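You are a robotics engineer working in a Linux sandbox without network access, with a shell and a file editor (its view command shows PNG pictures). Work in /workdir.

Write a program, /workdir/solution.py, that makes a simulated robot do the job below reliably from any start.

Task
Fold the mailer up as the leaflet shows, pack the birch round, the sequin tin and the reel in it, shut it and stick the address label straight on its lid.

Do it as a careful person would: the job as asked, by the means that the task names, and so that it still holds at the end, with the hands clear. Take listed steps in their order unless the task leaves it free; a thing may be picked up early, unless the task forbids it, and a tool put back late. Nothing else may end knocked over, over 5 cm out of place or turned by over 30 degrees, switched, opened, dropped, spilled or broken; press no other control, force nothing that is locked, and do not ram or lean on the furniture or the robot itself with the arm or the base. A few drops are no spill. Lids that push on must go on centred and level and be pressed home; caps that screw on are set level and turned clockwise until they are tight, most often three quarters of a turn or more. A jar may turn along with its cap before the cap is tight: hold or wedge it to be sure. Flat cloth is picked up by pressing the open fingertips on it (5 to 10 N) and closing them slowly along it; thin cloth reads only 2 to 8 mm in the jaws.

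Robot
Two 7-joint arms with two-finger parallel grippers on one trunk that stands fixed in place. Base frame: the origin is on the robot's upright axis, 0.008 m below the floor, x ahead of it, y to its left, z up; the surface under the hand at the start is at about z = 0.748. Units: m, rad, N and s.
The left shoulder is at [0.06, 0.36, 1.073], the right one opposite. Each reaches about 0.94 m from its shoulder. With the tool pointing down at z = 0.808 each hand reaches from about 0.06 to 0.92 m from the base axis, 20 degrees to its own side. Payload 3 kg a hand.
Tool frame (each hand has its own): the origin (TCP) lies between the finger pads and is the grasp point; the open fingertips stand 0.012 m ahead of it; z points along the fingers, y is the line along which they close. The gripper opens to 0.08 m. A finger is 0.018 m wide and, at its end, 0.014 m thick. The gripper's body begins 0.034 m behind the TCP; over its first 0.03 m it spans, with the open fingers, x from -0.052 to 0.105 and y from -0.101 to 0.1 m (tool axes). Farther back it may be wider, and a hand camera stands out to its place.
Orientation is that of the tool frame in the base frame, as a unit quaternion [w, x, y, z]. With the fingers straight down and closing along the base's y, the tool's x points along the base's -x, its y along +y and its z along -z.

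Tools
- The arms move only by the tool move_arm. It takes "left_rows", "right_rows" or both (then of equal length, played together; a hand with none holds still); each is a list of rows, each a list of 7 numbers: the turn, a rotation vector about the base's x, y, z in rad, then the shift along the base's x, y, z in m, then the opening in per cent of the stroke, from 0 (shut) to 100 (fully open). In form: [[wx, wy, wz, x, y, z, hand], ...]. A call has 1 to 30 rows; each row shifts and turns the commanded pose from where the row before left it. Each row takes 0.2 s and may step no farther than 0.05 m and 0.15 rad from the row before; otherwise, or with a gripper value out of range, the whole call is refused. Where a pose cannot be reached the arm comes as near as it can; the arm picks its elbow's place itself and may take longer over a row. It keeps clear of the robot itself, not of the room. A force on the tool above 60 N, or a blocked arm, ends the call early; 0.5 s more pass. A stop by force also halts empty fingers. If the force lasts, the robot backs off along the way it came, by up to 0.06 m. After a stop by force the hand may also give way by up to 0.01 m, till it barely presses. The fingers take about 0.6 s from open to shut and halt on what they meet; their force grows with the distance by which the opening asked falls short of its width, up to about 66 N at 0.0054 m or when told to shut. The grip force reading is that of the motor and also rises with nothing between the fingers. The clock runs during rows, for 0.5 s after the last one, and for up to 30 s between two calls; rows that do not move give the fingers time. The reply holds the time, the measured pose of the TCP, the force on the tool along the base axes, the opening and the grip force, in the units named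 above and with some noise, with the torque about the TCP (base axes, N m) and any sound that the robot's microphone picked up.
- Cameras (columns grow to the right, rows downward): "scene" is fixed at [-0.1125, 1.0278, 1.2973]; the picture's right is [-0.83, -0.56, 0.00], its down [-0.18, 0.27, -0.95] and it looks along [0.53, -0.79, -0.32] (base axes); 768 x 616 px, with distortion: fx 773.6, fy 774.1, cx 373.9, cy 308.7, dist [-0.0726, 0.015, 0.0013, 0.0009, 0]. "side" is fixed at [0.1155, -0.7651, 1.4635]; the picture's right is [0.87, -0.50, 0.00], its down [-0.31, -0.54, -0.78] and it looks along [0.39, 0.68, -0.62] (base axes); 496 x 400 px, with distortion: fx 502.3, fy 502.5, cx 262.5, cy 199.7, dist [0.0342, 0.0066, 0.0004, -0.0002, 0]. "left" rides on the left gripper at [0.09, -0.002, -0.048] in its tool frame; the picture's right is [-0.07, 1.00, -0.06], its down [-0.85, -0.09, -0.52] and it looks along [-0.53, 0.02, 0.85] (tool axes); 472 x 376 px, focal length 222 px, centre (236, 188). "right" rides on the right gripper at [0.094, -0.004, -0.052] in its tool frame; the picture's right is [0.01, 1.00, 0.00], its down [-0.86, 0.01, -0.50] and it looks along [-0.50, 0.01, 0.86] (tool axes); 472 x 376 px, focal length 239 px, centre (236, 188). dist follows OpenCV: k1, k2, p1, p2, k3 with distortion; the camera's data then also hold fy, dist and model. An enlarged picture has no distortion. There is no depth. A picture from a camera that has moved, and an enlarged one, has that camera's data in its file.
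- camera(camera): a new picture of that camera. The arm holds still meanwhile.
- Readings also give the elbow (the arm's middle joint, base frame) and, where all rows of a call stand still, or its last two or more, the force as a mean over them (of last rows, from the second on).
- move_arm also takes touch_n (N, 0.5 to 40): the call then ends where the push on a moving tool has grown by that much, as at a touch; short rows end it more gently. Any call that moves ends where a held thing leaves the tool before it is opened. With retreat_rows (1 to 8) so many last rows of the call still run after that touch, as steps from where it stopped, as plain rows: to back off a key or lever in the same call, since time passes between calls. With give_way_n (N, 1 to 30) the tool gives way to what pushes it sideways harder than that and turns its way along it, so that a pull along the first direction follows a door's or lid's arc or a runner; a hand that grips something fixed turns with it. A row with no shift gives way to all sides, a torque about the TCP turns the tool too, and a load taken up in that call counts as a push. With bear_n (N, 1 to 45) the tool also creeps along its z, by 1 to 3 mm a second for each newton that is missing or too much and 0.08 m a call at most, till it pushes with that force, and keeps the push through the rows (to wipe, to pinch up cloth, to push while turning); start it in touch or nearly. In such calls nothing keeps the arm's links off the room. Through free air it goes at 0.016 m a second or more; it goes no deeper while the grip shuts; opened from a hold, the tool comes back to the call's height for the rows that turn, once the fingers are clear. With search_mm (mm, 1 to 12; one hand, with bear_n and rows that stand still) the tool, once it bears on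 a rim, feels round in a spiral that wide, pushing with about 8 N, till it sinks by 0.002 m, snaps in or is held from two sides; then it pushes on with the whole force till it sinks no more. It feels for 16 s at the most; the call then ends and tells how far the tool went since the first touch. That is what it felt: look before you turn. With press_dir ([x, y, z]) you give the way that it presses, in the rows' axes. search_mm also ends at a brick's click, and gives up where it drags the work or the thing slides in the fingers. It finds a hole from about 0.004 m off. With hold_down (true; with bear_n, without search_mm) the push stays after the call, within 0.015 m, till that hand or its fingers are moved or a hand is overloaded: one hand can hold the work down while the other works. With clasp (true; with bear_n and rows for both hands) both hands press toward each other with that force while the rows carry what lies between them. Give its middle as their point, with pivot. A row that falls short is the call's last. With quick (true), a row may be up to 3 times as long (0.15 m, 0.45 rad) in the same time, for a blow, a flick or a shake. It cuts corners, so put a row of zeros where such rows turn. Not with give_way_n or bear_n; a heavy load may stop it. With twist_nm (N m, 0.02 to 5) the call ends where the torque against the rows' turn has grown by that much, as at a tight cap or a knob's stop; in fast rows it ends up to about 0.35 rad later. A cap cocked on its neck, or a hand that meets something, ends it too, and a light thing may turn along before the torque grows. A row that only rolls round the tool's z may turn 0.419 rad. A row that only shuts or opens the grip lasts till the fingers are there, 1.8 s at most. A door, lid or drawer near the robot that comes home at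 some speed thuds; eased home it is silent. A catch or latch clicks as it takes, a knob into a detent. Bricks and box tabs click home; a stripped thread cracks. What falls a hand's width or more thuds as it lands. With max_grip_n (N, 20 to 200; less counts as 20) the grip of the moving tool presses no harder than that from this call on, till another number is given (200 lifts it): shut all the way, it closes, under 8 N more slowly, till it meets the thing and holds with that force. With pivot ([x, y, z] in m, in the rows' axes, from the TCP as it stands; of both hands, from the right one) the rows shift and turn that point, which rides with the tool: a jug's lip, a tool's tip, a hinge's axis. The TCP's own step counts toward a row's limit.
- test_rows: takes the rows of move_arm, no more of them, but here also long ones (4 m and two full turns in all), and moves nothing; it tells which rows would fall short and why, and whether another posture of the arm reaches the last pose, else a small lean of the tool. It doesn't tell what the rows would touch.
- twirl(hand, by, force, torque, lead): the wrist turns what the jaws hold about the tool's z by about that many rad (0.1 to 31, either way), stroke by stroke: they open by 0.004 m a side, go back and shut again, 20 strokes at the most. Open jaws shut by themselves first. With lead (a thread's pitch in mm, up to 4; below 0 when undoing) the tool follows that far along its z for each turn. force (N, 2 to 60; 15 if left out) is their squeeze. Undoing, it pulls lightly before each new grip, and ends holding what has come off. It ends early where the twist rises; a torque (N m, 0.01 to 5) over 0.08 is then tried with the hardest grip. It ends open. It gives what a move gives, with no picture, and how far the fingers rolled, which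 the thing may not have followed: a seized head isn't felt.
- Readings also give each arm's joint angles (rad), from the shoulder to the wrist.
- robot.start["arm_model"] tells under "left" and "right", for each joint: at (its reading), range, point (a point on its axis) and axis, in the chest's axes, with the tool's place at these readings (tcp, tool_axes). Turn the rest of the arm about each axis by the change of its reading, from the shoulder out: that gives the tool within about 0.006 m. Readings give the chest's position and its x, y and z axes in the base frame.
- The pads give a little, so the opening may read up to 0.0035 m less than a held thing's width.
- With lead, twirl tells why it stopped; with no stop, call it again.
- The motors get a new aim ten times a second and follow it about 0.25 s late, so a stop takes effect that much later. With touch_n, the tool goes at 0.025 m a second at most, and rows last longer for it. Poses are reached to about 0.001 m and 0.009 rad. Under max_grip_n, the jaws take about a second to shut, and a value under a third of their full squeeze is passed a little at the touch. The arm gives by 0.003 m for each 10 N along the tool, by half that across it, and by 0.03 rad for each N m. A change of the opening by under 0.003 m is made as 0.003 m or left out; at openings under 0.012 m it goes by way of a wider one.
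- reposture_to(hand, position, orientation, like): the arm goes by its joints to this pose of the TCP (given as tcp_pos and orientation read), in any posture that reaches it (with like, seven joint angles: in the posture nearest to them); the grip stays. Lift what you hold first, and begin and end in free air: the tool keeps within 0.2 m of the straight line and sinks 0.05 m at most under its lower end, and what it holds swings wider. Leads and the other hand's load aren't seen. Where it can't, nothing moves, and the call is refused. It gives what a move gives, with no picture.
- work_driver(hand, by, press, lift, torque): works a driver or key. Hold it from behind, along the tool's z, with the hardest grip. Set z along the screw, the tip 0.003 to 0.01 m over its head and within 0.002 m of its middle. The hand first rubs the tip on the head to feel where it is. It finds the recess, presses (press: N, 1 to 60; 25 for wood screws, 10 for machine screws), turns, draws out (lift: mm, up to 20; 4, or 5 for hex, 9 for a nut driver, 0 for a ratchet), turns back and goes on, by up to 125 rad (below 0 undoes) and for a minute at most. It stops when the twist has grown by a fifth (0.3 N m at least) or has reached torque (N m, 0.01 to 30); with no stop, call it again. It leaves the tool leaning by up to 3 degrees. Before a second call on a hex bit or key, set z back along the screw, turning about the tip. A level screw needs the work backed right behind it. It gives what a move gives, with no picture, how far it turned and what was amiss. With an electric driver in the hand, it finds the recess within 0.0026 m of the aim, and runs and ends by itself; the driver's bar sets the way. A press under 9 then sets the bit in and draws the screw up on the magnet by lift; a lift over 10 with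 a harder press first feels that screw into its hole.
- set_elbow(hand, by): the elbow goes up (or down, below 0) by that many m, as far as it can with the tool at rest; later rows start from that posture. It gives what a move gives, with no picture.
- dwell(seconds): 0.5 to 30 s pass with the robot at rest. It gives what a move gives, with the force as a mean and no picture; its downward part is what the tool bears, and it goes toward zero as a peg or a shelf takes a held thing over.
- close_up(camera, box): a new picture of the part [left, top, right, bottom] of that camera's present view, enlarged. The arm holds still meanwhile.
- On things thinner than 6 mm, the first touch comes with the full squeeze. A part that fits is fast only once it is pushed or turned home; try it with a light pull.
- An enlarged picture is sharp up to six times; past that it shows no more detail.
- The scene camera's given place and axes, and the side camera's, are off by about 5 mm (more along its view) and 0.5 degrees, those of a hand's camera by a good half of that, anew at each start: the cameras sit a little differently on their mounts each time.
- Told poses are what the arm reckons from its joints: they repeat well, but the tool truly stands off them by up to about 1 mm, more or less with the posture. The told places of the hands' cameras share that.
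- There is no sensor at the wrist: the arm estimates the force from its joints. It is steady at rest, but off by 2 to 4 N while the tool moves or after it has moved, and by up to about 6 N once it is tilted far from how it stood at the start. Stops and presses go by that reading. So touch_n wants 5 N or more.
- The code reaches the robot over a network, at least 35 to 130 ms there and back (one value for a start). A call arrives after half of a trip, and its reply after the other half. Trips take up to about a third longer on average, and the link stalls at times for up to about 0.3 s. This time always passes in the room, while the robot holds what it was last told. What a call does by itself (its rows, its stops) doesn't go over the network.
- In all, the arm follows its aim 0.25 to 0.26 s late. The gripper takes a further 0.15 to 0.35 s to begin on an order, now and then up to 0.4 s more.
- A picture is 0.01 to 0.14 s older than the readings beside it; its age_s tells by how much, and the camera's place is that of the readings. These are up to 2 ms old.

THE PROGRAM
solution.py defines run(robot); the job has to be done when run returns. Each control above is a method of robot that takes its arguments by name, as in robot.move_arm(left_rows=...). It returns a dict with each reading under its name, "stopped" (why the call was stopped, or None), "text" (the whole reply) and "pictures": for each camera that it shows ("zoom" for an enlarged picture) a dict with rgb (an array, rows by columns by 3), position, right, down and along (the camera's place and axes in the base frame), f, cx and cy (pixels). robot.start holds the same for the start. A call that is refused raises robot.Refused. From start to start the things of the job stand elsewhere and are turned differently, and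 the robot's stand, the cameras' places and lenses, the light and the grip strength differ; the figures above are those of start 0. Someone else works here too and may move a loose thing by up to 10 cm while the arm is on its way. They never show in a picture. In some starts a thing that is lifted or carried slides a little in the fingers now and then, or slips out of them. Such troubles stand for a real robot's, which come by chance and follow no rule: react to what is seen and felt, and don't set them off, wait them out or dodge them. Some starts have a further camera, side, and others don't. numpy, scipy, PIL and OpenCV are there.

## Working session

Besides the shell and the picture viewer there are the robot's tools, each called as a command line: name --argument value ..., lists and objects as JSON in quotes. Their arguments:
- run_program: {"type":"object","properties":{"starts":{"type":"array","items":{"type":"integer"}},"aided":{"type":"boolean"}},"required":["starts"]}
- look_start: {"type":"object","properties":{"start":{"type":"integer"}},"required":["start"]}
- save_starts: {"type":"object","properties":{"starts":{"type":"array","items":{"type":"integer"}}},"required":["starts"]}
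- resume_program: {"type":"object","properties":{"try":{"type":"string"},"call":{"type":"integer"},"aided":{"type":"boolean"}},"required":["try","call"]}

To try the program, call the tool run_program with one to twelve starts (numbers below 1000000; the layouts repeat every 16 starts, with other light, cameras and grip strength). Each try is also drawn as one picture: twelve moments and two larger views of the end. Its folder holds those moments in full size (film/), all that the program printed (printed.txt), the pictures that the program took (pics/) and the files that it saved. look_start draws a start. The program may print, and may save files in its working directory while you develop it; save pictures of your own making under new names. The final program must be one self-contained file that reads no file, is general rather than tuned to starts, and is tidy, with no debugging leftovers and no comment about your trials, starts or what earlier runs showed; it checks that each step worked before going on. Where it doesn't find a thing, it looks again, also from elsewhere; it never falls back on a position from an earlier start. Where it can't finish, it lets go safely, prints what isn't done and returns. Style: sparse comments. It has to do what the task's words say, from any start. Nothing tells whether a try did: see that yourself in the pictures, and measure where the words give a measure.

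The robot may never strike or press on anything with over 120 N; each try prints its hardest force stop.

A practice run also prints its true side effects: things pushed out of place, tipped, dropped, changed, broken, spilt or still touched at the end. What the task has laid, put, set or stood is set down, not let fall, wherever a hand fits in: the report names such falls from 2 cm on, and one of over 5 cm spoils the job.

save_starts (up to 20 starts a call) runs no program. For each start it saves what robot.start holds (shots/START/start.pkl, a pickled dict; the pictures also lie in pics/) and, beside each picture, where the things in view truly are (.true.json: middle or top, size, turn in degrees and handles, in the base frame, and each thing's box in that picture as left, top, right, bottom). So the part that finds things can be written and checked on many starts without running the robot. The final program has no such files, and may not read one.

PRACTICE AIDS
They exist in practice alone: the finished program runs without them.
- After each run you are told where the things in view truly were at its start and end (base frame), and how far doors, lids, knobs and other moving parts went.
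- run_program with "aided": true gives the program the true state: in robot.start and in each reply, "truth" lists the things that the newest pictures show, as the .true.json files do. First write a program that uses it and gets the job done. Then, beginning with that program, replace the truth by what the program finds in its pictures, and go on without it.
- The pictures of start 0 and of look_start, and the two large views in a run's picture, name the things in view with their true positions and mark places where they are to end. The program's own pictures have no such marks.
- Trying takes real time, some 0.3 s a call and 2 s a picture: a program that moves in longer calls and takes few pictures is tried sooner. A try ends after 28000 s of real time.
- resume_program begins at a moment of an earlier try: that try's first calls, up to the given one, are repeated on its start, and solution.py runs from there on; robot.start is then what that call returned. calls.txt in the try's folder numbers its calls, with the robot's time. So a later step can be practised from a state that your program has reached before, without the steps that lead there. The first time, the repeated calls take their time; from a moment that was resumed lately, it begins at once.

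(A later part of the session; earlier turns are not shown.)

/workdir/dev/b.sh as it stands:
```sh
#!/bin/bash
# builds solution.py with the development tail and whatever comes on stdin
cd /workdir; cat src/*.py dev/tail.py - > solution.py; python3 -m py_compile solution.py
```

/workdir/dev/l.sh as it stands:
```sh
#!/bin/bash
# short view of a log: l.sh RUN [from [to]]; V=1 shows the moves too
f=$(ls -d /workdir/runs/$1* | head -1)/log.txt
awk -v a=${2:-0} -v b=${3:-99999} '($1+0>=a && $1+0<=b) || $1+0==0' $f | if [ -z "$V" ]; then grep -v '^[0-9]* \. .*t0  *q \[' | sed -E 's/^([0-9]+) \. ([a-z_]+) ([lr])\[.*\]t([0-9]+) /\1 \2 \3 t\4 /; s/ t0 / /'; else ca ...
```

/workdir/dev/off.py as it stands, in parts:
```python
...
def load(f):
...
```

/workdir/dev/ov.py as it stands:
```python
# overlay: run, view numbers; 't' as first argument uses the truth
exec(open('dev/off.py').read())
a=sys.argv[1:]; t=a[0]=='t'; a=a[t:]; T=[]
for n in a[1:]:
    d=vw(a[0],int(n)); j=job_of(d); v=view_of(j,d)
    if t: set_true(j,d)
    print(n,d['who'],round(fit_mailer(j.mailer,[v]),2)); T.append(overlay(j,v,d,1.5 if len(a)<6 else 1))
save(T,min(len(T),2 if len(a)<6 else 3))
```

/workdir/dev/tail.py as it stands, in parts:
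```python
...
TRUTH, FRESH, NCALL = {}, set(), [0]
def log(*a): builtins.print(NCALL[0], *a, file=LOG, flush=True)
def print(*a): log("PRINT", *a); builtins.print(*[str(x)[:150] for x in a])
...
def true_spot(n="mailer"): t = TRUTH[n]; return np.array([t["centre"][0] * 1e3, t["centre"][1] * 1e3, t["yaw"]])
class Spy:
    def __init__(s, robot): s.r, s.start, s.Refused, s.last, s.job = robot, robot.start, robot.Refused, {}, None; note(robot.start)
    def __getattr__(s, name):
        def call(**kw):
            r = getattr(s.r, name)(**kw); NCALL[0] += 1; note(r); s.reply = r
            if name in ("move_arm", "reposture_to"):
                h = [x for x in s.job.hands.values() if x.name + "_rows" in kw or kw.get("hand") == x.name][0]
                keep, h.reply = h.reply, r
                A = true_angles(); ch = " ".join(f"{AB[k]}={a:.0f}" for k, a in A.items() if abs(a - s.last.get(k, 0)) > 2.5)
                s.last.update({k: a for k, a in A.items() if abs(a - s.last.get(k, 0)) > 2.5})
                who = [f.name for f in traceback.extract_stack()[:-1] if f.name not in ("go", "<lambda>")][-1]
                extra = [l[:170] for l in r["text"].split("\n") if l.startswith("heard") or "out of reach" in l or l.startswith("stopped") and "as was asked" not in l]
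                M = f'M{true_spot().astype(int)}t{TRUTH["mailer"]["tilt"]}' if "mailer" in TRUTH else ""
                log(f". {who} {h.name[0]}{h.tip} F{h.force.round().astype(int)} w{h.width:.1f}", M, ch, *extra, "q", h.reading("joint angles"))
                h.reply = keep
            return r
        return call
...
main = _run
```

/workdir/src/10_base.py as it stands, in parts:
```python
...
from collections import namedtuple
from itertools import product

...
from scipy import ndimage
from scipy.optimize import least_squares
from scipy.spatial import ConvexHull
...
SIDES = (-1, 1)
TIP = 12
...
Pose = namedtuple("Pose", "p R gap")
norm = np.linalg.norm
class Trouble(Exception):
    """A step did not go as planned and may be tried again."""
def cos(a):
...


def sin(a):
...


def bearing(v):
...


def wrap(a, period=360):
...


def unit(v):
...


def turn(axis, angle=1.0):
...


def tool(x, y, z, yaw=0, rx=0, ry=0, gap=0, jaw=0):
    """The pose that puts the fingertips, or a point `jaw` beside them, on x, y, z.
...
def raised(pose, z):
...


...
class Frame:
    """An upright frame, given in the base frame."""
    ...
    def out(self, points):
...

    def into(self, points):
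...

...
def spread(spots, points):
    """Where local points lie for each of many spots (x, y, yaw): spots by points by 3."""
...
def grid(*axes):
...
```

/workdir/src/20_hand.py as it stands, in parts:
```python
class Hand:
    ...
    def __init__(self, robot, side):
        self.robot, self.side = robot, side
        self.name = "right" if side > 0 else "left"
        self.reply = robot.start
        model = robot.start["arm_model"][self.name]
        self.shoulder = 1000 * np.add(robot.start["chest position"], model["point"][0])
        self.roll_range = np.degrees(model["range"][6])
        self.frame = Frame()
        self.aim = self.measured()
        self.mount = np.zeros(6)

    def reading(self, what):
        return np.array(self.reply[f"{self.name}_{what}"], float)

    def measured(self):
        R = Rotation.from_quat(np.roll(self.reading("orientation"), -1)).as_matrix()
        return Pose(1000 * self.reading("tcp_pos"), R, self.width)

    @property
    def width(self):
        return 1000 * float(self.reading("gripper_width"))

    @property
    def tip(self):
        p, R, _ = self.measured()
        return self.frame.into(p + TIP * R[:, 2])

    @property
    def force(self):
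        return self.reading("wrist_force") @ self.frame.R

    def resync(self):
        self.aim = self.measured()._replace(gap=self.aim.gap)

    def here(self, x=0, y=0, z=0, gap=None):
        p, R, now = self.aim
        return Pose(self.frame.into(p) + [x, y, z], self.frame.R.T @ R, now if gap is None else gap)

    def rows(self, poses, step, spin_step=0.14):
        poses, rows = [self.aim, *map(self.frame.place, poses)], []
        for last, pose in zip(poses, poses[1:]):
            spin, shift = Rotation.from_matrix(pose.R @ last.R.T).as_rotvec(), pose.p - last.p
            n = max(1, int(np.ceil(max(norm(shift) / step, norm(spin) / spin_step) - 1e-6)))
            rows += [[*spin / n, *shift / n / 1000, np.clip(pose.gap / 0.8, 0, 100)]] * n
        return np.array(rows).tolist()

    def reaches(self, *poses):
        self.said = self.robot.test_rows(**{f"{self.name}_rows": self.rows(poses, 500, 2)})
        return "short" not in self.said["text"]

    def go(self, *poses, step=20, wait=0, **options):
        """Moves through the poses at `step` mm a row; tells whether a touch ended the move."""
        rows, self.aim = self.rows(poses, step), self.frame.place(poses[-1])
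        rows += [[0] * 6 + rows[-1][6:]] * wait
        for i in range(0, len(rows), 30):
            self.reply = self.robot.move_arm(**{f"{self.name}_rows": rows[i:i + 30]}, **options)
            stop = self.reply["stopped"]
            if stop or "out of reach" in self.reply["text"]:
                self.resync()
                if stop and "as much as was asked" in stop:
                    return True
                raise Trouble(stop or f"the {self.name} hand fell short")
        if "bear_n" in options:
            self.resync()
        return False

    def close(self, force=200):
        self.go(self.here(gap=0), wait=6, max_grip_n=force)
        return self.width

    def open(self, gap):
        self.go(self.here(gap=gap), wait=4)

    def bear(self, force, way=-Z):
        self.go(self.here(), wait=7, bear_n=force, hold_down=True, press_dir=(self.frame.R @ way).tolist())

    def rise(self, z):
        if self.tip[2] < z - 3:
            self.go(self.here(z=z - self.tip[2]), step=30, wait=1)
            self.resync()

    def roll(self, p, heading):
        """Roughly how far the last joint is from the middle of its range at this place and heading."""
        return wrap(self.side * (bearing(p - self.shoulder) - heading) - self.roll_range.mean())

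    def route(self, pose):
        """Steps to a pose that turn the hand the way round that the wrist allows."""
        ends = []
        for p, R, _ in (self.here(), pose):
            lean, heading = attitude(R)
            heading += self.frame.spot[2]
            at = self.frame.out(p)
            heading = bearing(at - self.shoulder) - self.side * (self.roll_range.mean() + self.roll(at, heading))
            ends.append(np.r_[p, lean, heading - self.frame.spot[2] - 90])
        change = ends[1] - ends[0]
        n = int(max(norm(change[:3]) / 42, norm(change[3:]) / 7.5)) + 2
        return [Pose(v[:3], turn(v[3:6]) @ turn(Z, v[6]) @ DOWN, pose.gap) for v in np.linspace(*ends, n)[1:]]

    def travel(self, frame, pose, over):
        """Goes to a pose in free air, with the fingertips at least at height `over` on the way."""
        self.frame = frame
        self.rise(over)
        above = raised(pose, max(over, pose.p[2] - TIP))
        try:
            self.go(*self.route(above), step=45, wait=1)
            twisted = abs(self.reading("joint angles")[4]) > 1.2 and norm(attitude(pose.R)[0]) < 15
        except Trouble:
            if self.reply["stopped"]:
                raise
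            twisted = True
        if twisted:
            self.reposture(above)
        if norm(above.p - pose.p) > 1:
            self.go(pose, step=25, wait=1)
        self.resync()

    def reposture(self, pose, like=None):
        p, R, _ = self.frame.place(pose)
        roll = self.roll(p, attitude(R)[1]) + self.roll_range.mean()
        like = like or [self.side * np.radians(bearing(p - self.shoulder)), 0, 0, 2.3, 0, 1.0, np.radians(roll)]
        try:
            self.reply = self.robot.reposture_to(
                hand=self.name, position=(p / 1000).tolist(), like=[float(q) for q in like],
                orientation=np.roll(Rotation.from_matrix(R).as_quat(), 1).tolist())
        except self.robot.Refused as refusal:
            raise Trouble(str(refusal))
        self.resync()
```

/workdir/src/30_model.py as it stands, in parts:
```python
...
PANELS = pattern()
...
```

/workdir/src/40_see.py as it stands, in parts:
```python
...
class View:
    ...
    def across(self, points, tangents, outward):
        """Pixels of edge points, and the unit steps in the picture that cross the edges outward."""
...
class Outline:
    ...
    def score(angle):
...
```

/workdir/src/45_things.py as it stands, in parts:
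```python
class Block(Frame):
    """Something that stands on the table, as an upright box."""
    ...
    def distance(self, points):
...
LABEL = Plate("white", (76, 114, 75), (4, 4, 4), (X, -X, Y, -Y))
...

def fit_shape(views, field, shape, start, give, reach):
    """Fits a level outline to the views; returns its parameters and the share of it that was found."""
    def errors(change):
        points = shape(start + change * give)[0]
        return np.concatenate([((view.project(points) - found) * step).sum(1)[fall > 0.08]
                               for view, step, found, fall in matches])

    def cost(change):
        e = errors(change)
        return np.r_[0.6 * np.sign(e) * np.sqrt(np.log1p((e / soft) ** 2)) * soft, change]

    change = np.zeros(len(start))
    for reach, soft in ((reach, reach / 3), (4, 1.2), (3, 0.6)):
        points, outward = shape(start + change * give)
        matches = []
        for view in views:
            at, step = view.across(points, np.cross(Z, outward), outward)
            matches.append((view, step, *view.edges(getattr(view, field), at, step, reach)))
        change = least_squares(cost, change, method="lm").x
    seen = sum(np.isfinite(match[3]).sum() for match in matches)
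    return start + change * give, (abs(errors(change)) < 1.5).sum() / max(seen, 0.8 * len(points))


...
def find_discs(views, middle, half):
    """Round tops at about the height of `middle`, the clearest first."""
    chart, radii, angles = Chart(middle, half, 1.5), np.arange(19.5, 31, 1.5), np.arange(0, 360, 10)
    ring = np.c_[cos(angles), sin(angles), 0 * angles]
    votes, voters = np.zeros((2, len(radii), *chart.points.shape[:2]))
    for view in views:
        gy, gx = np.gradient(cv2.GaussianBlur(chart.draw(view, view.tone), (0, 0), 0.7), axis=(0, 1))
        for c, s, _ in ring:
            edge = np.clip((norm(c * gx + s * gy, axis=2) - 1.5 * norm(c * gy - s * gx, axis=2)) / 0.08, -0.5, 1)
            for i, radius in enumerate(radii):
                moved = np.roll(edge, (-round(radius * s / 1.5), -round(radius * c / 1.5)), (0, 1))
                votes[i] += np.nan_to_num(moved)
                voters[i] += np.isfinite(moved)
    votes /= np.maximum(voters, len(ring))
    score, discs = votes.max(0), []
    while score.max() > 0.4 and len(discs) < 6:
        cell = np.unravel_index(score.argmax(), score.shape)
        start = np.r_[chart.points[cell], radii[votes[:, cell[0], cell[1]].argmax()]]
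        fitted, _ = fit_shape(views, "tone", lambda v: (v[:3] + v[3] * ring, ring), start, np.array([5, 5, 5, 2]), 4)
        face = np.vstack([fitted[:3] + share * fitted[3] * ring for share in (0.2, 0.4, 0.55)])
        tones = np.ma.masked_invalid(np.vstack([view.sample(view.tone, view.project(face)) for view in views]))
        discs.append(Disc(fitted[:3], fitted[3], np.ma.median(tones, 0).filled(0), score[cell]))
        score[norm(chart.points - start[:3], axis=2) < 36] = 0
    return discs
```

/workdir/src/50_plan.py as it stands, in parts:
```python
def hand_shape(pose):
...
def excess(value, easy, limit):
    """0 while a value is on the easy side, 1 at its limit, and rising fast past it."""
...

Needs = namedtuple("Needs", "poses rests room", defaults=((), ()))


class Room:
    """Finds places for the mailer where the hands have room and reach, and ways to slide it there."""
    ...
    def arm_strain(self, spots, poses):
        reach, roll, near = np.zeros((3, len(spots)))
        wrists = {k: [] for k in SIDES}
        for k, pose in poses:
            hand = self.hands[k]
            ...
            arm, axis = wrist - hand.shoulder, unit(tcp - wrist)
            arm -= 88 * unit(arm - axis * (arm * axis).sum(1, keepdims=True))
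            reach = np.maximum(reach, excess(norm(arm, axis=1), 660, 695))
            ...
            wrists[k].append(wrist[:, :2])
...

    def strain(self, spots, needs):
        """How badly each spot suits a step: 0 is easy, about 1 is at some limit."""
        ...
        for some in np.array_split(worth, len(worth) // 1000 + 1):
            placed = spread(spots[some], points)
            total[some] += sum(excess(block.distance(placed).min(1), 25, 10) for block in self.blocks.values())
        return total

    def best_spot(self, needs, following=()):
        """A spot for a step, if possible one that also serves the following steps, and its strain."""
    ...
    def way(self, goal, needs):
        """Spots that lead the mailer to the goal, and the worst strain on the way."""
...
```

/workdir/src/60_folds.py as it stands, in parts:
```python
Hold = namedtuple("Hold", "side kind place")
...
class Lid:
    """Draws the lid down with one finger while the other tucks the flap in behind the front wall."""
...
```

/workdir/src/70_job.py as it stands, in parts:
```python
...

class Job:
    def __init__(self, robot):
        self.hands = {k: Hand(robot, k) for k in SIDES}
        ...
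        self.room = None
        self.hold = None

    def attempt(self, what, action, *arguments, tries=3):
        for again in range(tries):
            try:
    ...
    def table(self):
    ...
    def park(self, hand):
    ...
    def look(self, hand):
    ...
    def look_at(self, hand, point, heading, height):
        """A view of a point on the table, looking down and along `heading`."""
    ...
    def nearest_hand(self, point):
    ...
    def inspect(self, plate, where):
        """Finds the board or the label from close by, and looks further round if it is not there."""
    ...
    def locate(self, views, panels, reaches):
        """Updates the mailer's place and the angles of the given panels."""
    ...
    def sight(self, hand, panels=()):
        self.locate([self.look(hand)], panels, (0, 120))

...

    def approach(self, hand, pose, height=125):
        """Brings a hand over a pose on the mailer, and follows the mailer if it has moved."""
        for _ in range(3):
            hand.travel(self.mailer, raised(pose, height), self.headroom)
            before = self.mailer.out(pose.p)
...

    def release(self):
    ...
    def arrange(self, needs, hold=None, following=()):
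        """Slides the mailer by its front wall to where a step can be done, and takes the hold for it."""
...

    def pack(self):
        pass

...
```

View /workdir/v/a.png

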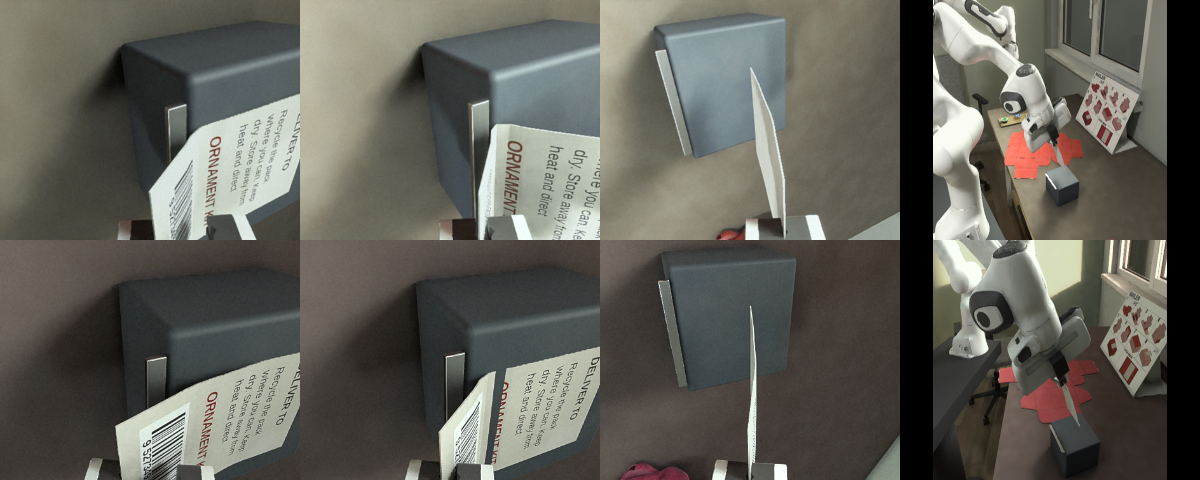

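```bash
cd /workdir && python3 - <<'EOF'
s=open('src/20_hand.py').read()
s=s.replace('''        self.said = self.robot.test_rows(**{f"{self.name}_rows": self.rows(poses, 500, 2)})
        return "short" not in self.said["text"]
''','''        return "fall short" not in self.robot.test_rows(**{f"{self.name}_rows": self.rows(poses, 500, 2)})["text"]
''')
open('src/20_hand.py','w').write(s)

s=open('src/45_things.py').read()
s=s.replace("def fit_shape(views, field, shape, start, give, reach):","def fit_shape(views, field, shape, start, give, reach, normal=Z):").replace("Fits a level outline","Fits a flat outline").replace("view.across(points, np.cross(Z, outward), outward)","view.across(points, np.cross(normal, outward), outward)")
open('src/45_things.py','w').write(s)

s=open('src/50_plan.py').read()
s=s.replace('''Needs = namedtuple("Needs", "poses rests room", defaults=((), ()))
''','''def crowding(spots, points, blocks):
    placed = spread(spots, points)
    return sum(excess(block.distance(placed).min(1), 25, 10) for block in blocks)


Needs = namedtuple("Needs", "poses rests room also", defaults=((), (), None))
''')
s=s.replace('''            placed = spread(spots[some], points)
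            total[some] += sum(excess(block.distance(placed).min(1), 25, 10) for block in self.blocks.values())
        return total
''','''            total[some] += crowding(spots[some], points, self.blocks.values())
        return total + self.strain(spots, needs.also) if needs.also else total
''')
s=s.replace('''            arm -= 88 * unit(''','''            if pose.R[2, 2] > -cos(30):
                reach = np.maximum(reach, excess(norm(arm, axis=1), 400, 330))
            arm -= 88 * unit(''')
open('src/50_plan.py','w').write(s)

open('src/65_label.py','w').write('''class Sticker:
    """Peels the label off its feeder by the overhanging end and lays it on the lid, far end first."""

    place = np.array([20, 1.5, 72])
    tab, tail, depth = 38, 76, 11

    def __init__(self, k, lean=35):
        self.k, self.lean = k, lean
        self.slope = 90 - 0.72 * lean
        self.hang = 103 * np.array([0, cos(self.slope - 2), -sin(self.slope - 2)])
        self.end = self.place + (self.tab + self.tail) / 2 * Y
        self.hover = self.grip(*self.end - self.hang + 22 * Z)
        self.watch = [Frame(*self.end[:2], -k * yaw).place(tool(0, -170, 215, rx=15, gap=80)) for yaw in (95, 128)]
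        self.needs = Needs([(k, self.hover), (k, self.grip(20, -80, 95))] + [(-k, pose) for pose in self.watch])
        self.reach = [self.grip(0, -65, 125, 30), self.under(0, 30, 12)]
        self.peel = [self.grip(0, y + 27 * (sin(35) - sin(lean)), z) for y, z in ((-29, 118), (-13, 147), (0, 195))]

    def grip(self, x, y, z, gap=0):
        """The leaning pose with the tip of the lower pad at this place."""
        return tool(x, y, z, self.k * 90, rx=self.lean, gap=gap, jaw=self.k * gap / 2)

    def under(self, a, gap=0, back=0):
        """The pose in which the lower pad props up the label's end at this angle."""
        return self.grip(0, (self.tab - self.tail) / 2 - self.tab * cos(a) + self.depth * sin(self.lean) - back,
                         LABEL.size[2] + self.tab * sin(a) - self.depth * cos(self.lean), gap)

    def take(self, hand):
        top = 90 - self.lean
        hand.go(*self.reach, step=15, wait=1)
        hand.go(*[self.under(a, 30) for a in np.linspace(0, top, 6)], step=3, wait=1)
        for _ in range(2):
            # Closing on something this thin can end the call as if a load had been lost.
            with suppress(Trouble):
                hand.go(*[self.under(top, gap) for gap in np.linspace(hand.width, 0, 11)], wait=5, max_grip_n=40)
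                break
        hand.go(*self.peel, step=5, wait=1)

    def measure(self, frame, views):
        """Where the hanging label's lower edge is, and by how much it is askew."""
        def shape(v):
            R, along = turn(X, -v[4]) @ turn(Z, v[3]), np.linspace(-0.9, 0.9, 14)
            points = [(u * v[5], 0, 0) for u in along] + [(k * v[5], 32 * (u - 1), 0) for k in SIDES for u in along]
            return frame.out(v[:3] + points @ R.T), np.repeat([Y, -X, X], len(along), 0) @ (frame.R @ R).T

        start = np.r_[self.end + 22 * Z, 0, self.slope, LABEL.size[0] / 2]
        fitted, share = fit_shape(views, "white", shape, start, np.array([6, 8, 8, 6, 5, 1]), 12,
                                  frame.R @ turn(X, -self.slope) @ Z)
        return (fitted[:3], fitted[3]) if share > 0.4 else None

    def lay(self, hand, edge, skew):
        p, R, _ = hand.here()
        straighten = turn(turn(X, -self.slope) @ Z, -skew)
        R, p = straighten @ R, straighten @ (p - edge)
        tip = p + TIP * R[:, 2]
        bend = tip + (norm(tip) - self.tail) * R[:, 2]
        steep = np.degrees(np.arctan2(bend[2], -bend[1]))
        arc = [(self.tail - 1 - sin(3 * a) / 2) * np.array([0, -cos(a), sin(a)]) - bend * [0, 1, 1]
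               for a in np.linspace(steep, 2, 9)]
        hand.go(Pose(self.end + p + 10 * Z, R, 0), step=5, wait=4)
        hand.go(*[Pose(self.end + p + shift, R, 0) for shift in arc], step=3.5, wait=3)
        hand.open(28)
        hand.go(hand.here(y=-50), step=3, wait=1)


''')
s=open('src/10_base.py').read()
s=s.replace("from itertools import product","from contextlib import suppress\nfrom itertools import product")
open('src/10_base.py','w').write(s)

s=open('src/70_job.py').read()
s=s.replace('''class Job:
''','''GOODS = {"birch round": (1, 0, -1), "sequin tin": (-0.3, -0.7, 1), "reel": (-0.5, 1, -0.5)}
SLOTS = np.array([(-42, -21, 13), (45, -24, -13), (3, 14, 0)])


class Job:
''',1)
a=s.index('    def pack(self):')
s=s[:a]+'''    @property
    def sticker(self):
        return Sticker(self.nearest_hand(self.room.blocks["feeder"].o).side)

    def pack(self):
        for count, name in enumerate(GOODS, 1):
            self.attempt(f"packing the {name}", self.pack_one, GOODS[name], count, tries=6)

    def pack_one(self, colour, count):
        hand = self.nearest_hand(self.room.blocks["board"].o)
        needs = Needs([(hand.side, tool(x, y, 8, ry=lean, gap=70)) for x, y, lean in SLOTS],
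                      PANELS["floor", 0].outline[:, :2], [(hand.side * 200, y, 0) for y in (-60, 50, 160)])
        if count == 1:
            self.arrange(needs._replace(also=self.choose_lid().needs))
        self.park(self.hands[-hand.side])
        free = self.free_slots(hand)
        if len(SLOTS) - len(free) < count:
            self.carry(hand, self.pick(hand, colour), *SLOTS[free[0]])
            if len(SLOTS) - len(self.free_slots(hand)) < count:
                raise Trouble("it is not seen in the box")

    def clearance(self, hand):
        """How high a hand has to pass on its way to the box: low if the open lid is not in the way."""
        x, y, _ = self.mailer.into(hand.aim.p)
        return 95 if hand.side * x > 205 or y < 25 else self.headroom

    def free_slots(self, hand):
        """Looks into the box, and slides what lies astray there to a slot, out of the lid's way."""
        for _ in range(4):
            self.approach(hand, tool(0, 14, 0, gap=80), 135, abs(self.mailer.into(hand.aim.p)[0]) < 60 and 110)
            discs = [self.mailer.into(disc.top) for disc in find_discs([self.view], self.mailer.out(19 * Z), 130)]
            discs = np.reshape([(x, y) for x, y, _ in discs if abs(x) < 80 and abs(y) < 50][:len(SLOTS)], (-1, 2))
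            astray = norm(discs[:, None] - SLOTS[:, :2], axis=2)
            pairs = list(zip(*linear_sum_assignment(astray ** 2)))
            worst = max(pairs, key=lambda pair: astray[pair], default=None)
            if not pairs or astray[worst] < 10:
                break
            hand.go(tool(*discs[worst[0]], 90), tool(*discs[worst[0]], 42))
            hand.go(tool(*discs[worst[0]], 14), step=2, touch_n=6)
            hand.go(tool(*SLOTS[worst[1], :2], hand.tip[2]), step=3, bear_n=6, wait=1)
            hand.rise(110)
        return sorted(set(range(len(SLOTS))) - {slot for _, slot in pairs})

    def find_goods(self, hand):
        """The goods outside the box: on their board or, failing that, round it and round the box."""
        mailer, board = self.mailer, self.room.blocks["board"].o + self.mailer.z * Z
        for middle, height in ((board, 170), ((board + mailer.o) / 2, 260), (board, 320), (mailer.o - 100 * X, 280),
                               (mailer.o + hand.side * 100 * Y, 320)):
            views = [self.look_at(hand, middle, hand.side * heading, height) for heading in (60, -10)]
            discs = []
            for disc in [disc for top in (25, 16) for disc in find_discs(views, middle + top * Z, height + 60)]:
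                outside = (abs(mailer.into(disc.top)[:2]) > (110, 75)).any()
                if outside and all(norm(disc.top - other.top) > 25 for other in discs):
                    discs.append(disc)
            if discs:
                return discs
        raise Trouble("it is not seen")

    def pick(self, hand, colour):
        """Takes the round thing that has most of this colour, and returns the pose of the grasp."""
        mailer = self.mailer
        disc, *others = sorted(self.find_goods(hand), key=lambda disc: -disc.tone @ colour)
        x, y, top = self.table.into(disc.top)
        blocks = [Block((*other.top[:2], bearing(other.top - disc.top)), (2 * other.radius, other.radius, 26))
                  for other in others]
        blocks += [Block(mailer.spot, (200, 126, 72)), self.room.blocks["leaflet"], self.room.blocks["feeder"],
                   Block((*mailer.out(105 * Y)[:2], mailer.spot[2]), (178, 106, 200))]
        grasp = tool(0, 0, top - 11, gap=min(80, 2 * disc.radius + 24))
        spots = grid([x], [y], mailer.spot[2] + np.arange(-180, 180, 5))
        cost = self.room.arm_strain(spots, [(hand.side, grasp)]) + crowding(spots, hand_shape(grasp), blocks)
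        yaw = spots[(cost + abs(spots[:, 2] - mailer.spot[2]) / 300).argmin(), 2]
        hand.travel(self.table, tool(x, y, top + 30, yaw, gap=80), min(hand.tip[2], self.headroom))
        near = find_discs([self.look(hand)], disc.top, 48)
        if not near or norm(near[0].top - disc.top) > 8:
            raise Trouble("it is no longer where it was")
        grasp = Frame(*(near[0].top + disc.top)[:2] / 2, yaw).place(grasp)
        hand.go(raised(grasp, top + 8))
        if hand.go(grasp, step=5, touch_n=10) and hand.tip[2] > top - 6:
            raise Trouble("a finger came down on it")
        if not 32 < hand.close(25) < 66:
            raise Trouble("it is not between the fingers")
        return grasp

    def carry(self, hand, grasp, x, y, lean):
        width, over = hand.width, self.clearance(hand)
        try:
            hand.go(hand.here(z=30), step=10)
            hand.frame = self.mailer
            beside = np.clip(hand.here().p[0], -215, 215)
            hand.rise(over)
            hand.go(*hand.route(tool(beside, -30, over)), tool(x, -30, over, ry=lean), step=25)
            self.sight(hand)
            hand.go(tool(x, y, 90, ry=lean), tool(x, y, 45, ry=lean), step=12)
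            hand.go(tool(x, y, 6, ry=lean), step=3, touch_n=6)
        except Trouble:
            if hand.width > 30 and hand.close(25) > 30:
                hand.travel(self.table, grasp._replace(p=grasp.p + 15 * Z, gap=0), self.headroom)
                hand.go(grasp._replace(gap=0), step=3, touch_n=8)
            raise
        hand.open(width + 9)
        hand.go(tool(x, y, 90, gap=width + 9), tool(x, y, 110, gap=width + 9))

    def choose_lid(self):
        lids = [Lid(k) for k in SIDES]
        for lid in lids:
            lid.needs = lid.needs._replace(also=self.sticker.needs)
        return min(lids, key=lambda lid: self.room.strain(self.mailer.spot, lid.needs)[0] / 100
                   + self.room.best_spot(lid.needs)[1])

    def shut(self):
        self.attempt("shutting the lid", self.shut_lid)

    def shut_lid(self):
        lid = self.choose_lid()
        hand = self.hands[lid.k]
        self.arrange(lid.needs, lid.hold)
        self.approach(hand, lid.start, 250)
        lid.shut(hand)
        self.mailer.angles["lid", 0] = 90
        hand.rise(190)
        self.sight(hand, [("lid", 0)])
        self.park(hand)
        self.release()

    def label(self):
        sticker = self.attempt("taking the label", self.take_label)
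        self.lay_label(sticker)
        self.attempt("pressing the label down", self.press_label, sticker)

    def take_label(self):
        feeder = self.room.blocks["feeder"]
        hand, label = self.nearest_hand(feeder.o), self.inspect(LABEL, feeder.o)
        frame = Frame(*label.spot, self.mailer.z)
        hand.travel(frame, tool(0, -15, 135, hand.side * 90, gap=80), 150)
        label = find_plate([self.look(hand)], LABEL._replace(slack=(4, 4, 0.5)), frame.o, 110)
        if not label or norm(label.spot - frame.spot) > 8:
            raise Trouble("it is no longer where it was")
        frame.spot = (frame.spot + label.spot) / 2
        for sticker in (Sticker(hand.side, lean) for lean in (35, 25, 15)):
            if hand.reaches(*sticker.reach, *sticker.peel):
                sticker.take(hand)
                if find_plate([self.look(hand)], LABEL, frame.o, 110):
                    raise Trouble("it is still on the feeder")
                return sticker
        raise Trouble("it is out of reach")

    def lay_label(self, sticker):
        hand, watcher = self.hands[sticker.k], self.hands[-sticker.k]
        hand.go(tool(0, 30, 215, sticker.k * 90))
        for _ in range(3):
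            hand.travel(self.mailer, tool(*sticker.place[:2], 215, sticker.k * 90), 215)
            hand.go(sticker.hover, step=10, wait=4)
            views, before = [], Frame(*self.mailer.spot, self.mailer.z)
            for pose in sticker.watch:
                watcher.travel(before, pose, 215)
                views.append(self.look(watcher))
            self.locate(views, (), (0, 120))
            found = sticker.measure(before, views)
            if found and norm(self.mailer.spot - before.spot) < 15:
                edge, skew = found
                hand.go(sticker.hover, step=5)
                return sticker.lay(hand, edge, skew)
            self.park(watcher)
        raise Trouble("the label is not seen in the fingers")

    def press_label(self, sticker):
        hand = self.hands[sticker.k]
        self.park(self.hands[-sticker.k])
        self.approach(hand, tool(*sticker.place, gap=80), 150)
        for dy in (42, 0, -30, -46):
            dab = tool(*sticker.place + dy * Y, gap=28)
            hand.go(raised(dab, 115), raised(dab, 80))
            hand.go(raised(dab, 62), step=1.5, touch_n=8)
            hand.robot.dwell(seconds=1)
            hand.go(raised(dab, 115))
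        self.approach(hand, tool(*sticker.place + 40 * Y, gap=80), 170)
        label = find_plate([self.view], LABEL._replace(size=(76, 114, 72), slack=(4, 4, 1)), self.mailer.o, 140)
        if not label or abs(wrap(label.spot[2] - self.mailer.spot[2], 180)) > 5:
            raise Trouble("it is not seen lying straight on the lid")


'''
s=s.replace('''    def approach(self, hand, pose, height=125):''','''    def approach(self, hand, pose, height=125, over=None):''').replace("hand.travel(self.mailer, raised(pose, height), self.headroom)","hand.travel(self.mailer, raised(pose, height), over or self.headroom)")
s=s.replace('''        self.locate([self.look(hand)], panels, (0, 120))''','''        self.view = self.look(hand)
        self.locate([self.view], panels, (0, 120))''').replace("        self.hold = None\n\n    def attempt","        self.hold = None\n        self.view = None\n\n    def attempt")
open('src/70_job.py','w').write(s)
s=open('src/10_base.py').read()
s=s.replace("import least_squares","import least_squares, linear_sum_assignment")
open('src/10_base.py','w').write(s)
s=open('src/45_things.py').read()
s=s.replace("while score.max() > 0.4 and","while score.max() > 0.6 and")
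open('src/45_things.py','w').write(s)
EOF
cat >> dev/tail.py <<'EOF'
def restore(robot, st):
    j = Job(robot); m = j.mailer; m.spot, m.z = np.array(st["spot"]), st["z"]; m.angles.update(st["angles"]); m.locked = set(st["locked"])
    for k, h in j.hands.items(): h.mount = np.array(st["mounts"][k]); h.frame = m; h.aim = h.aim._replace(gap=st["gaps"][k])
    j.hold = st["hold"] and Hold(*st["hold"])
    j.room = Room(m, j.hands, {n: Block(*b) for n, b in st["room"][1].items()}); j.room.table = np.array(st["room"][0])
    return j
_discs, _plate, _measure = find_discs, find_plate, Sticker.measure
def find_discs(views, middle, half):
    r = _discs(views, middle, half); o = ""
    for d in r:
        o += f" | s{d.score:.2f} r{d.radius:.0f}"
        ts = [(norm(np.array(TRUTH[n]["centre"][:2]) * 1e3 - d.top[:2]), n) for n in GOODS if n in TRUTH]
        if ts and min(ts)[0] < 15: t = TRUTH[min(ts)[1]]; o += f" {min(ts)[1][:4]} {d.top - np.r_[t['centre'][:2], t['foot_top_z'][1]] * 1e3}"
        else: o += f" at {d.top.round()}"
    log("  discs", o); return r
def find_plate(views, plate, *a):
    r = _plate(views, plate, *a)
    log("  plate", plate.size, r and (r.spot - true_spot("address label") if plate.size[0] == 76 and "address label" in TRUTH else r.spot), r and r.size); return r
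def measure(self, frame, views):
    r = _measure(self, frame, views); t = TRUTH.get("address label")
    log("  hanging", r, t and (frame.into(np.array(t["centre"]) * 1e3), t["yaw"] - frame.spot[2], t["foot_top_z"][0] * 1e3 - frame.z)); return r
Sticker.measure = measure
EOF
cat > dev/res.sh <<'EOF'
#!/bin/bash
# res.sh RUN CALL 'python statements using j' : builds a program that goes on from that state
cd /workdir; python3 - "$1" "$2" "$3" <<'PY' | dev/b.sh
import sys,glob,pickle,base64,os
d=glob.glob(f'runs/{sys.argv[1]}*')[0]; n=int(sys.argv[2]); S=pickle.load(open(d+'/states.pkl','rb'))
st=S[n] if n in S else {k:v for k,v in pickle.load(open(f'{d}/v{n:03d}.pkl','rb')).items() if k in('spot','z','angles','locked','mounts','hold','gaps','room')}
print(f"import base64\ndef main(robot):\n    j = restore(robot, pickle.loads(base64.b64decode({base64.b64encode(pickle.dumps(st))!r})))\n    {sys.argv[3]}")
PY
EOF
chmod +x dev/res.sh; ls runs/058_start10/v27*; sed -n 276,279p runs/058_start10/calls.txt | cut -c1-100; dev/res.sh 058 277 'j.mailer.locked |= {(n,1) for n in ("outer","strip","inner","front ear","back ear")}; j.pack(); j.shut(); j.label(); j.let_go()'
```

```text
runs/058_start10/v277.pkl
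276 722.0 s move_arm
277 722.2 s camera
278 728.6 s move_arm
279 730.0 s move_arm
```

```bash
cd /workdir && python3 - <<'EOF'
import pickle
d=pickle.load(open('shots/10/start.pkl','rb'))
am={h:dict(point=[list(map(float,d['arm_model'][h]['point'][0]))],range=[list(map(float,r)) for r in d['arm_model'][h]['range']]) for h in('left','right')}
s=open('dev/tail.py').read()
s=s.replace("= robot, robot.start, robot.Refused","= robot, {**DEFAULTS, **robot.start}, robot.Refused").replace("class Spy:",f"DEFAULTS = {{'arm_model': {am}, 'chest position': [0, 0, 1.073]}}\nclass Spy:")
open('dev/tail.py','w').write(s)
EOF
dev/res.sh 058 277 'j.mailer.locked |= {(n,1) for n in ("outer","strip","inner","front ear","back ear")}; j.pack(); j.shut(); j.label(); j.let_go()'
```

```text
(no output)
```

resume_program --try "058_start10" --call 276 --aided true

```text
start 10: the program crashed; ended at 1046 s after 172 calls; force stops 0; side effects: none; picture: runs/060_start10/film.png
truly, at the start (base frame, m): mailer middle [0.479, -0.068, 0.743], turned -87.0 degrees; birch round middle [0.449, 0.339, 0.758], turned 166.0 degrees; mailer inside top [0.483, -0.068, 0.745], turned -87.0 degrees; sequin tin middle [0.525, 0.308, 0.758], turned 34.0 degrees; reel middle [0.572, 0.235, 0.759], turned 80.0 degrees; address label middle [0.481, -0.391, 0.817], turned -106.0 degrees; mailer right outer wall middle [0.486, -0.201, 0.743], turned to 0.0 degrees (shut 90.0, open 0.0); mailer right wall top middle [0.489, -0.238, 0.743], turned to 0.0 degrees (shut 90.0, open 0.0); mailer right inner wall middle [0.491, -0.276, 0.743], turned to 0.0 degrees (shut 90.0, open 0.0); mailer right back ear middle [0.58, -0.185, 0.743], turned to 0.0 degrees (shut 90.0, open 0.0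); label feeder middle [0.506, -0.399, 0.779], turned -106.0 degrees; mailer right front ear middle [0.391, -0.196, 0.743], turned to -0.0 degrees (shut 90.0, open 0.0); mailer back wall middle [0.575, -0.062, 0.743], turned to -0.0 degrees (shut 90.0, open 0.0); mailer right lid wing middle [0.676, -0.169, 0.743], turned to 0.0 degrees (shut 90.0, open 0.0); goods board middle [0.512, 0.303, 0.746], turned -132.0 degrees; mailer front wall middle [0.383, -0.073, 0.743], turned to 0.0 degrees (shut 90.0, open 0.0)
truly, at the end (base frame, m): mailer middle [0.47, -0.01, 0.743], turned -90.0 degrees; birch round middle [0.449, 0.032, 0.752], turned 166.0 degrees; mailer inside top [0.474, -0.01, 0.745], turned -90.0 degrees; sequin tin middle [0.447, -0.059, 0.753], turned 39.0 degrees; reel middle [0.485, -0.013, 0.753], turned 80.0 degrees; address label middle [0.58, -0.287, 0.742], turned -63.0 degrees; label feeder middle [0.506, -0.399, 0.779], turned -106.0 degrees; goods board middle [0.512, 0.303, 0.746], turned -132.0 degrees; mailer left wall top middle [0.47, 0.085, 0.812], turned to 87.9 degrees (shut 90.0, open 0.0); mailer left front ear middle [0.436, 0.085, 0.776], turned to 89.5 degrees (shut 90.0, open 0.0); mailer left outer wall middle [0.47, 0.088, 0.778], turned to 89.6 degrees (shut 90.0, open 0.0); mailer left inner wall middle [0.47, 0.081, 0.778], turned to 91.5 degrees (shut 90.0, open 0.0); mailer left lid wing middle [0.471, 0.076, 0.784], turned to 92.5 degrees (shut 90.0, open 0.0); mailer left back ear middle [0.503, 0.085, 0.776], turned to 89.6 degrees (shut 90.0, open 0.0); mailer right wall top middle [0.471, -0.105, 0.812], turned to 88.0 degrees (shut 90.0, open 0.0); mailer lid middle [0.471, -0.01, 0.81], turned to 91.5 degrees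 (shut 90.0, open 0.0)
truly, parts that move: mailer right outer wall turns from 90 (shut) to 0 (open) degrees: 0 at the start, 0 to 90.5 on the way, 89.6 at the end; mailer right wall top turns from 90 (shut) to 0 (open) degrees: 0 at the start, 0 to 89.4 on the way, 88 at the end; mailer right inner wall turns from 90 (shut) to 0 (open) degrees: 0 at the start, 0 to 136.2 on the way, 91.4 at the end; mailer right back ear turns from 90 (shut) to 0 (open) degrees: 0 at the start, 0 to 143.1 on the way, 89.6 at the end; mailer right front ear turns from 90 (shut) to 0 (open) degrees: -0 at the start, -62.7 to 141.2 on the way, 89.5 at the end; mailer back wall turns from 90 (shut) to 0 (open) degrees: -0 at the start, -0.1 to 90.5 on the way, 90.5 at the end; mailer right lid wing turns from 90 (shut) to 0 (open) degrees: 0 at the start, 0 to 155.7 on the way, 92.3 at the end; mailer front wall turns from 90 (shut) to 0 (open) degrees: 0 at the start, 0 to 156.3 on the way, 89.9 at the end
taking the label: it is still on the feeder
taking the label: the board or the label is not seen
taking the label: the board or the label is not seen
GiveUp('taking the label')
```

```bash
cd /workdir; dev/l.sh 060 | cut -c1-220 | head -90
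```

```text
0 == packing the birch round cpu 1
0 spot [459.9 51.4 -89.8] 0.00 stay
0 spot [460. 0. -90.] 0.01 
0 spot [470. -10. -90.] 0.07 
0 way 9 0.00
0 way 9 0.00
1 rise r FW=90 BW=89 LFE=90 LBE=90 LOW=90 LWT=88 LIW=91 RFE=90 RBE=90 RLW=92 ROW=90 RWT=88 RIW=91
6 rise l L=-45 LLW=92
7 rise l TF=80
10 fit 0.60 err [3.8 -0.1 0.1] TF:84/80
11 discs 
19 discs | s1.00 r22 reel [0.1 -0.7 0.2] | s1.00 r22 sequ [-1.8 -1.4 -0.9] | s1.00 r25 birc [0.9 -0.1 -0.2]
19 discs | s1.00 r23 sequ [0. -1. -6.3] | s0.98 r25 birc [0.8 -0.1 -2.6] | s0.97 r23 reel [0.7 -1.2 -1.2] | s0.61 r19 at [514. 86. 757.]
22 discs | s1.00 r24 birc [0.4 -0.1 0. ]
29 fit 0.82 err [0.4 -0.2 0.1] 
35 fit 0.57 err [4.8 0.1 0. ] TF:84/80
36 discs | s1.00 r25 birc [0.5 0. 0.7]
36 == packing the sequin tin cpu 17
38 fit 0.54 err [0.3 0.1 0.1] TF:84/80
39 discs | s1.00 r25 birc [0.7 -0.1 0.6]
47 discs | s1.00 r23 reel [0.5 -0.8 -0.3] | s1.00 r22 sequ [-1.6 -1.5 -1.1]
47 discs | s1.00 r21 sequ [0.5 -1. -1.3] | s0.98 r23 reel [1.4 -1.5 -2. ] | s0.60 r20 at [514. 86. 757.]
50 discs | s1.00 r24 sequ [1.5 -0.4 -1.7]
57 fit 0.82 err [0.6 -0.3 0.1] 
63 fit 0.58 err [4.6 -0.3 0.3] TF:84/80
64 discs | s1.00 r23 sequ [-0.1 0.2 1.4] | s1.00 r24 birc [0. -0.3 1.1]
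64 == packing the reel cpu 19
66 fit 0.70 err [0.3 -0.2 0.6] TF:84/80
67 discs | s1.00 r22 sequ [0.4 -1.8 0.4] | s1.00 r24 birc [-0.3 -0.5 1. ]
75 discs | s1.00 r22 reel [0. -0.6 0.1]
75 discs | s0.97 r23 reel [1. -1.5 -1.8]
78 discs | s1.00 r22 reel [-0.2 -0.7 -0.4]
85 fit 0.83 err [0.8 -0. 0.3] 
91 fit 0.57 err [4.5 0.2 0.2] TF:84/80
92 discs | s1.00 r23 sequ [0.1 0.5 1.5] | s1.00 r22 reel [-0.1 -0.5 0.3] | s1.00 r25 birc [0.2 0.3 0.6]
92 == shutting the lid cpu 22
92 spot [474.5 -10.8 -89.8] 0.01 stay
92 spot [474.5 -10.8 -89.8] 0.01 stay
92 spot [474.5 -10.8 -89.8] 0.01 stay
98 fit 0.70 err [1.5 -0.1 0.4] TF:84/80
103 fit 0.91 err [0.5 -0.1 0.4] 
106 shut l L=36 TF=85
107 shut l L=52 TF=114
108 shut l L=66 TF=108
109 shut l L=84 TF=95
110 shut l L=92 TF=88
112 fit 0.86 err [0.2 0.5 0.4] TF:82/88
114 == taking the label cpu 34
118 plate (76, 114, 75) [0.7 -0.5 -0.2] [76.8 114.9 75. ]
121 plate (76, 114, 75) [0.6 -0.2 -0.1] [76.5 114.5 75. ]
127 plate (76, 114, 75) [9.2 15.2 -0.1] [78. 114.8 76.7]
127 PRINT taking the label: it is still on the feeder
138 fit 0.74 err [0.8 -1.1 0.2] TF:82/88
138 fit 0.75 err [0.8 -1. 0.3] TF:82/88 RLW:79/92
142 plate (76, 114, 75) None None
146 plate (76, 114, 75) None None
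150 plate (76, 114, 75) None None
150 PRINT taking the label: the board or the label is not seen
160 fit 0.79 err [1. -0.9 0.4] TF:85/88 RLW:79/92
160 fit 0.87 err [0.9 -0.8 0.4] L:88/92 TF:84/88 RLW:78/92
164 plate (76, 114, 75) None None
168 plate (76, 114, 75) None None
172 plate (76, 114, 75) None None
172 PRINT taking the label: the board or the label is not seen
172 Traceback (most recent call last):
 File "solution.py", line 1609, in run
 try: main(Spy(robot))
 ~~~~^^^^^^^^^^^^
 File "solution.py", line 1638, in main
 j.mailer.locked |= {(n,1) for n in ("outer","strip","inner","front ear","back ear")}; j.pack(); j.shut(); j.label(); j.let_go()
 ~~~~~~~^^
 File "solution.py", line 1469, in label
 sticker = self.attempt("taking the label", self.take_label)
 File "solution.py", line 1593, in attempt
 return _attempt(self, what, *a, **k)
 File "solution.py", line 1064, in attempt
 raise GiveUp(what)
<run_path>.GiveUp: taking the label

172 end cpu 46
```

```bash
cd /workdir && python3 dev/ov.py t 060 29 63 66 112 121 127; V=1 Q=1 dev/l.sh 060 119 126 | tail -6;  V=1 dev/l.sh 060 23 33 | tail -11 | cut -c1-70; V=1 dev/l.sh 060 86 88 | tail -3 | cut -c1-70
```

```text
29 ['attempt', 'pack_one', 'carry', 'sight'] 0.79
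63 ['pack_one', 'free_slots', 'approach', 'sight'] 0.56
66 ['pack_one', 'free_slots', 'approach', 'sight'] 0.49
112 ['attempt', 'attempt', 'shut_lid', 'sight'] 0.86
121 ['label', 'attempt', 'attempt', 'take_label'] 0.6
127 ['label', 'attempt', 'attempt', 'take_label'] 0.65
 File "solution.py", line 1593, in attempt
 return _attempt(self, what, *a, **k)
 File "solution.py", line 1064, in attempt
 raise GiveUp(what)
<run_path>.GiveUp: taking the label

 File "solution.py", line 1638, in main
 j.mailer.locked |= {(n,1) for n in ("outer","strip","inner","front ea
 ~~~~~~~^^
 File "solution.py", line 1469, in label
 sticker = self.attempt("taking the label", self.take_label)
 File "solution.py", line 1593, in attempt
 return _attempt(self, what, *a, **k)
 File "solution.py", line 1064, in attempt
 raise GiveUp(what)
<run_path>.GiveUp: taking the label

 raise GiveUp(what)
<run_path>.GiveUp: taking the label
```

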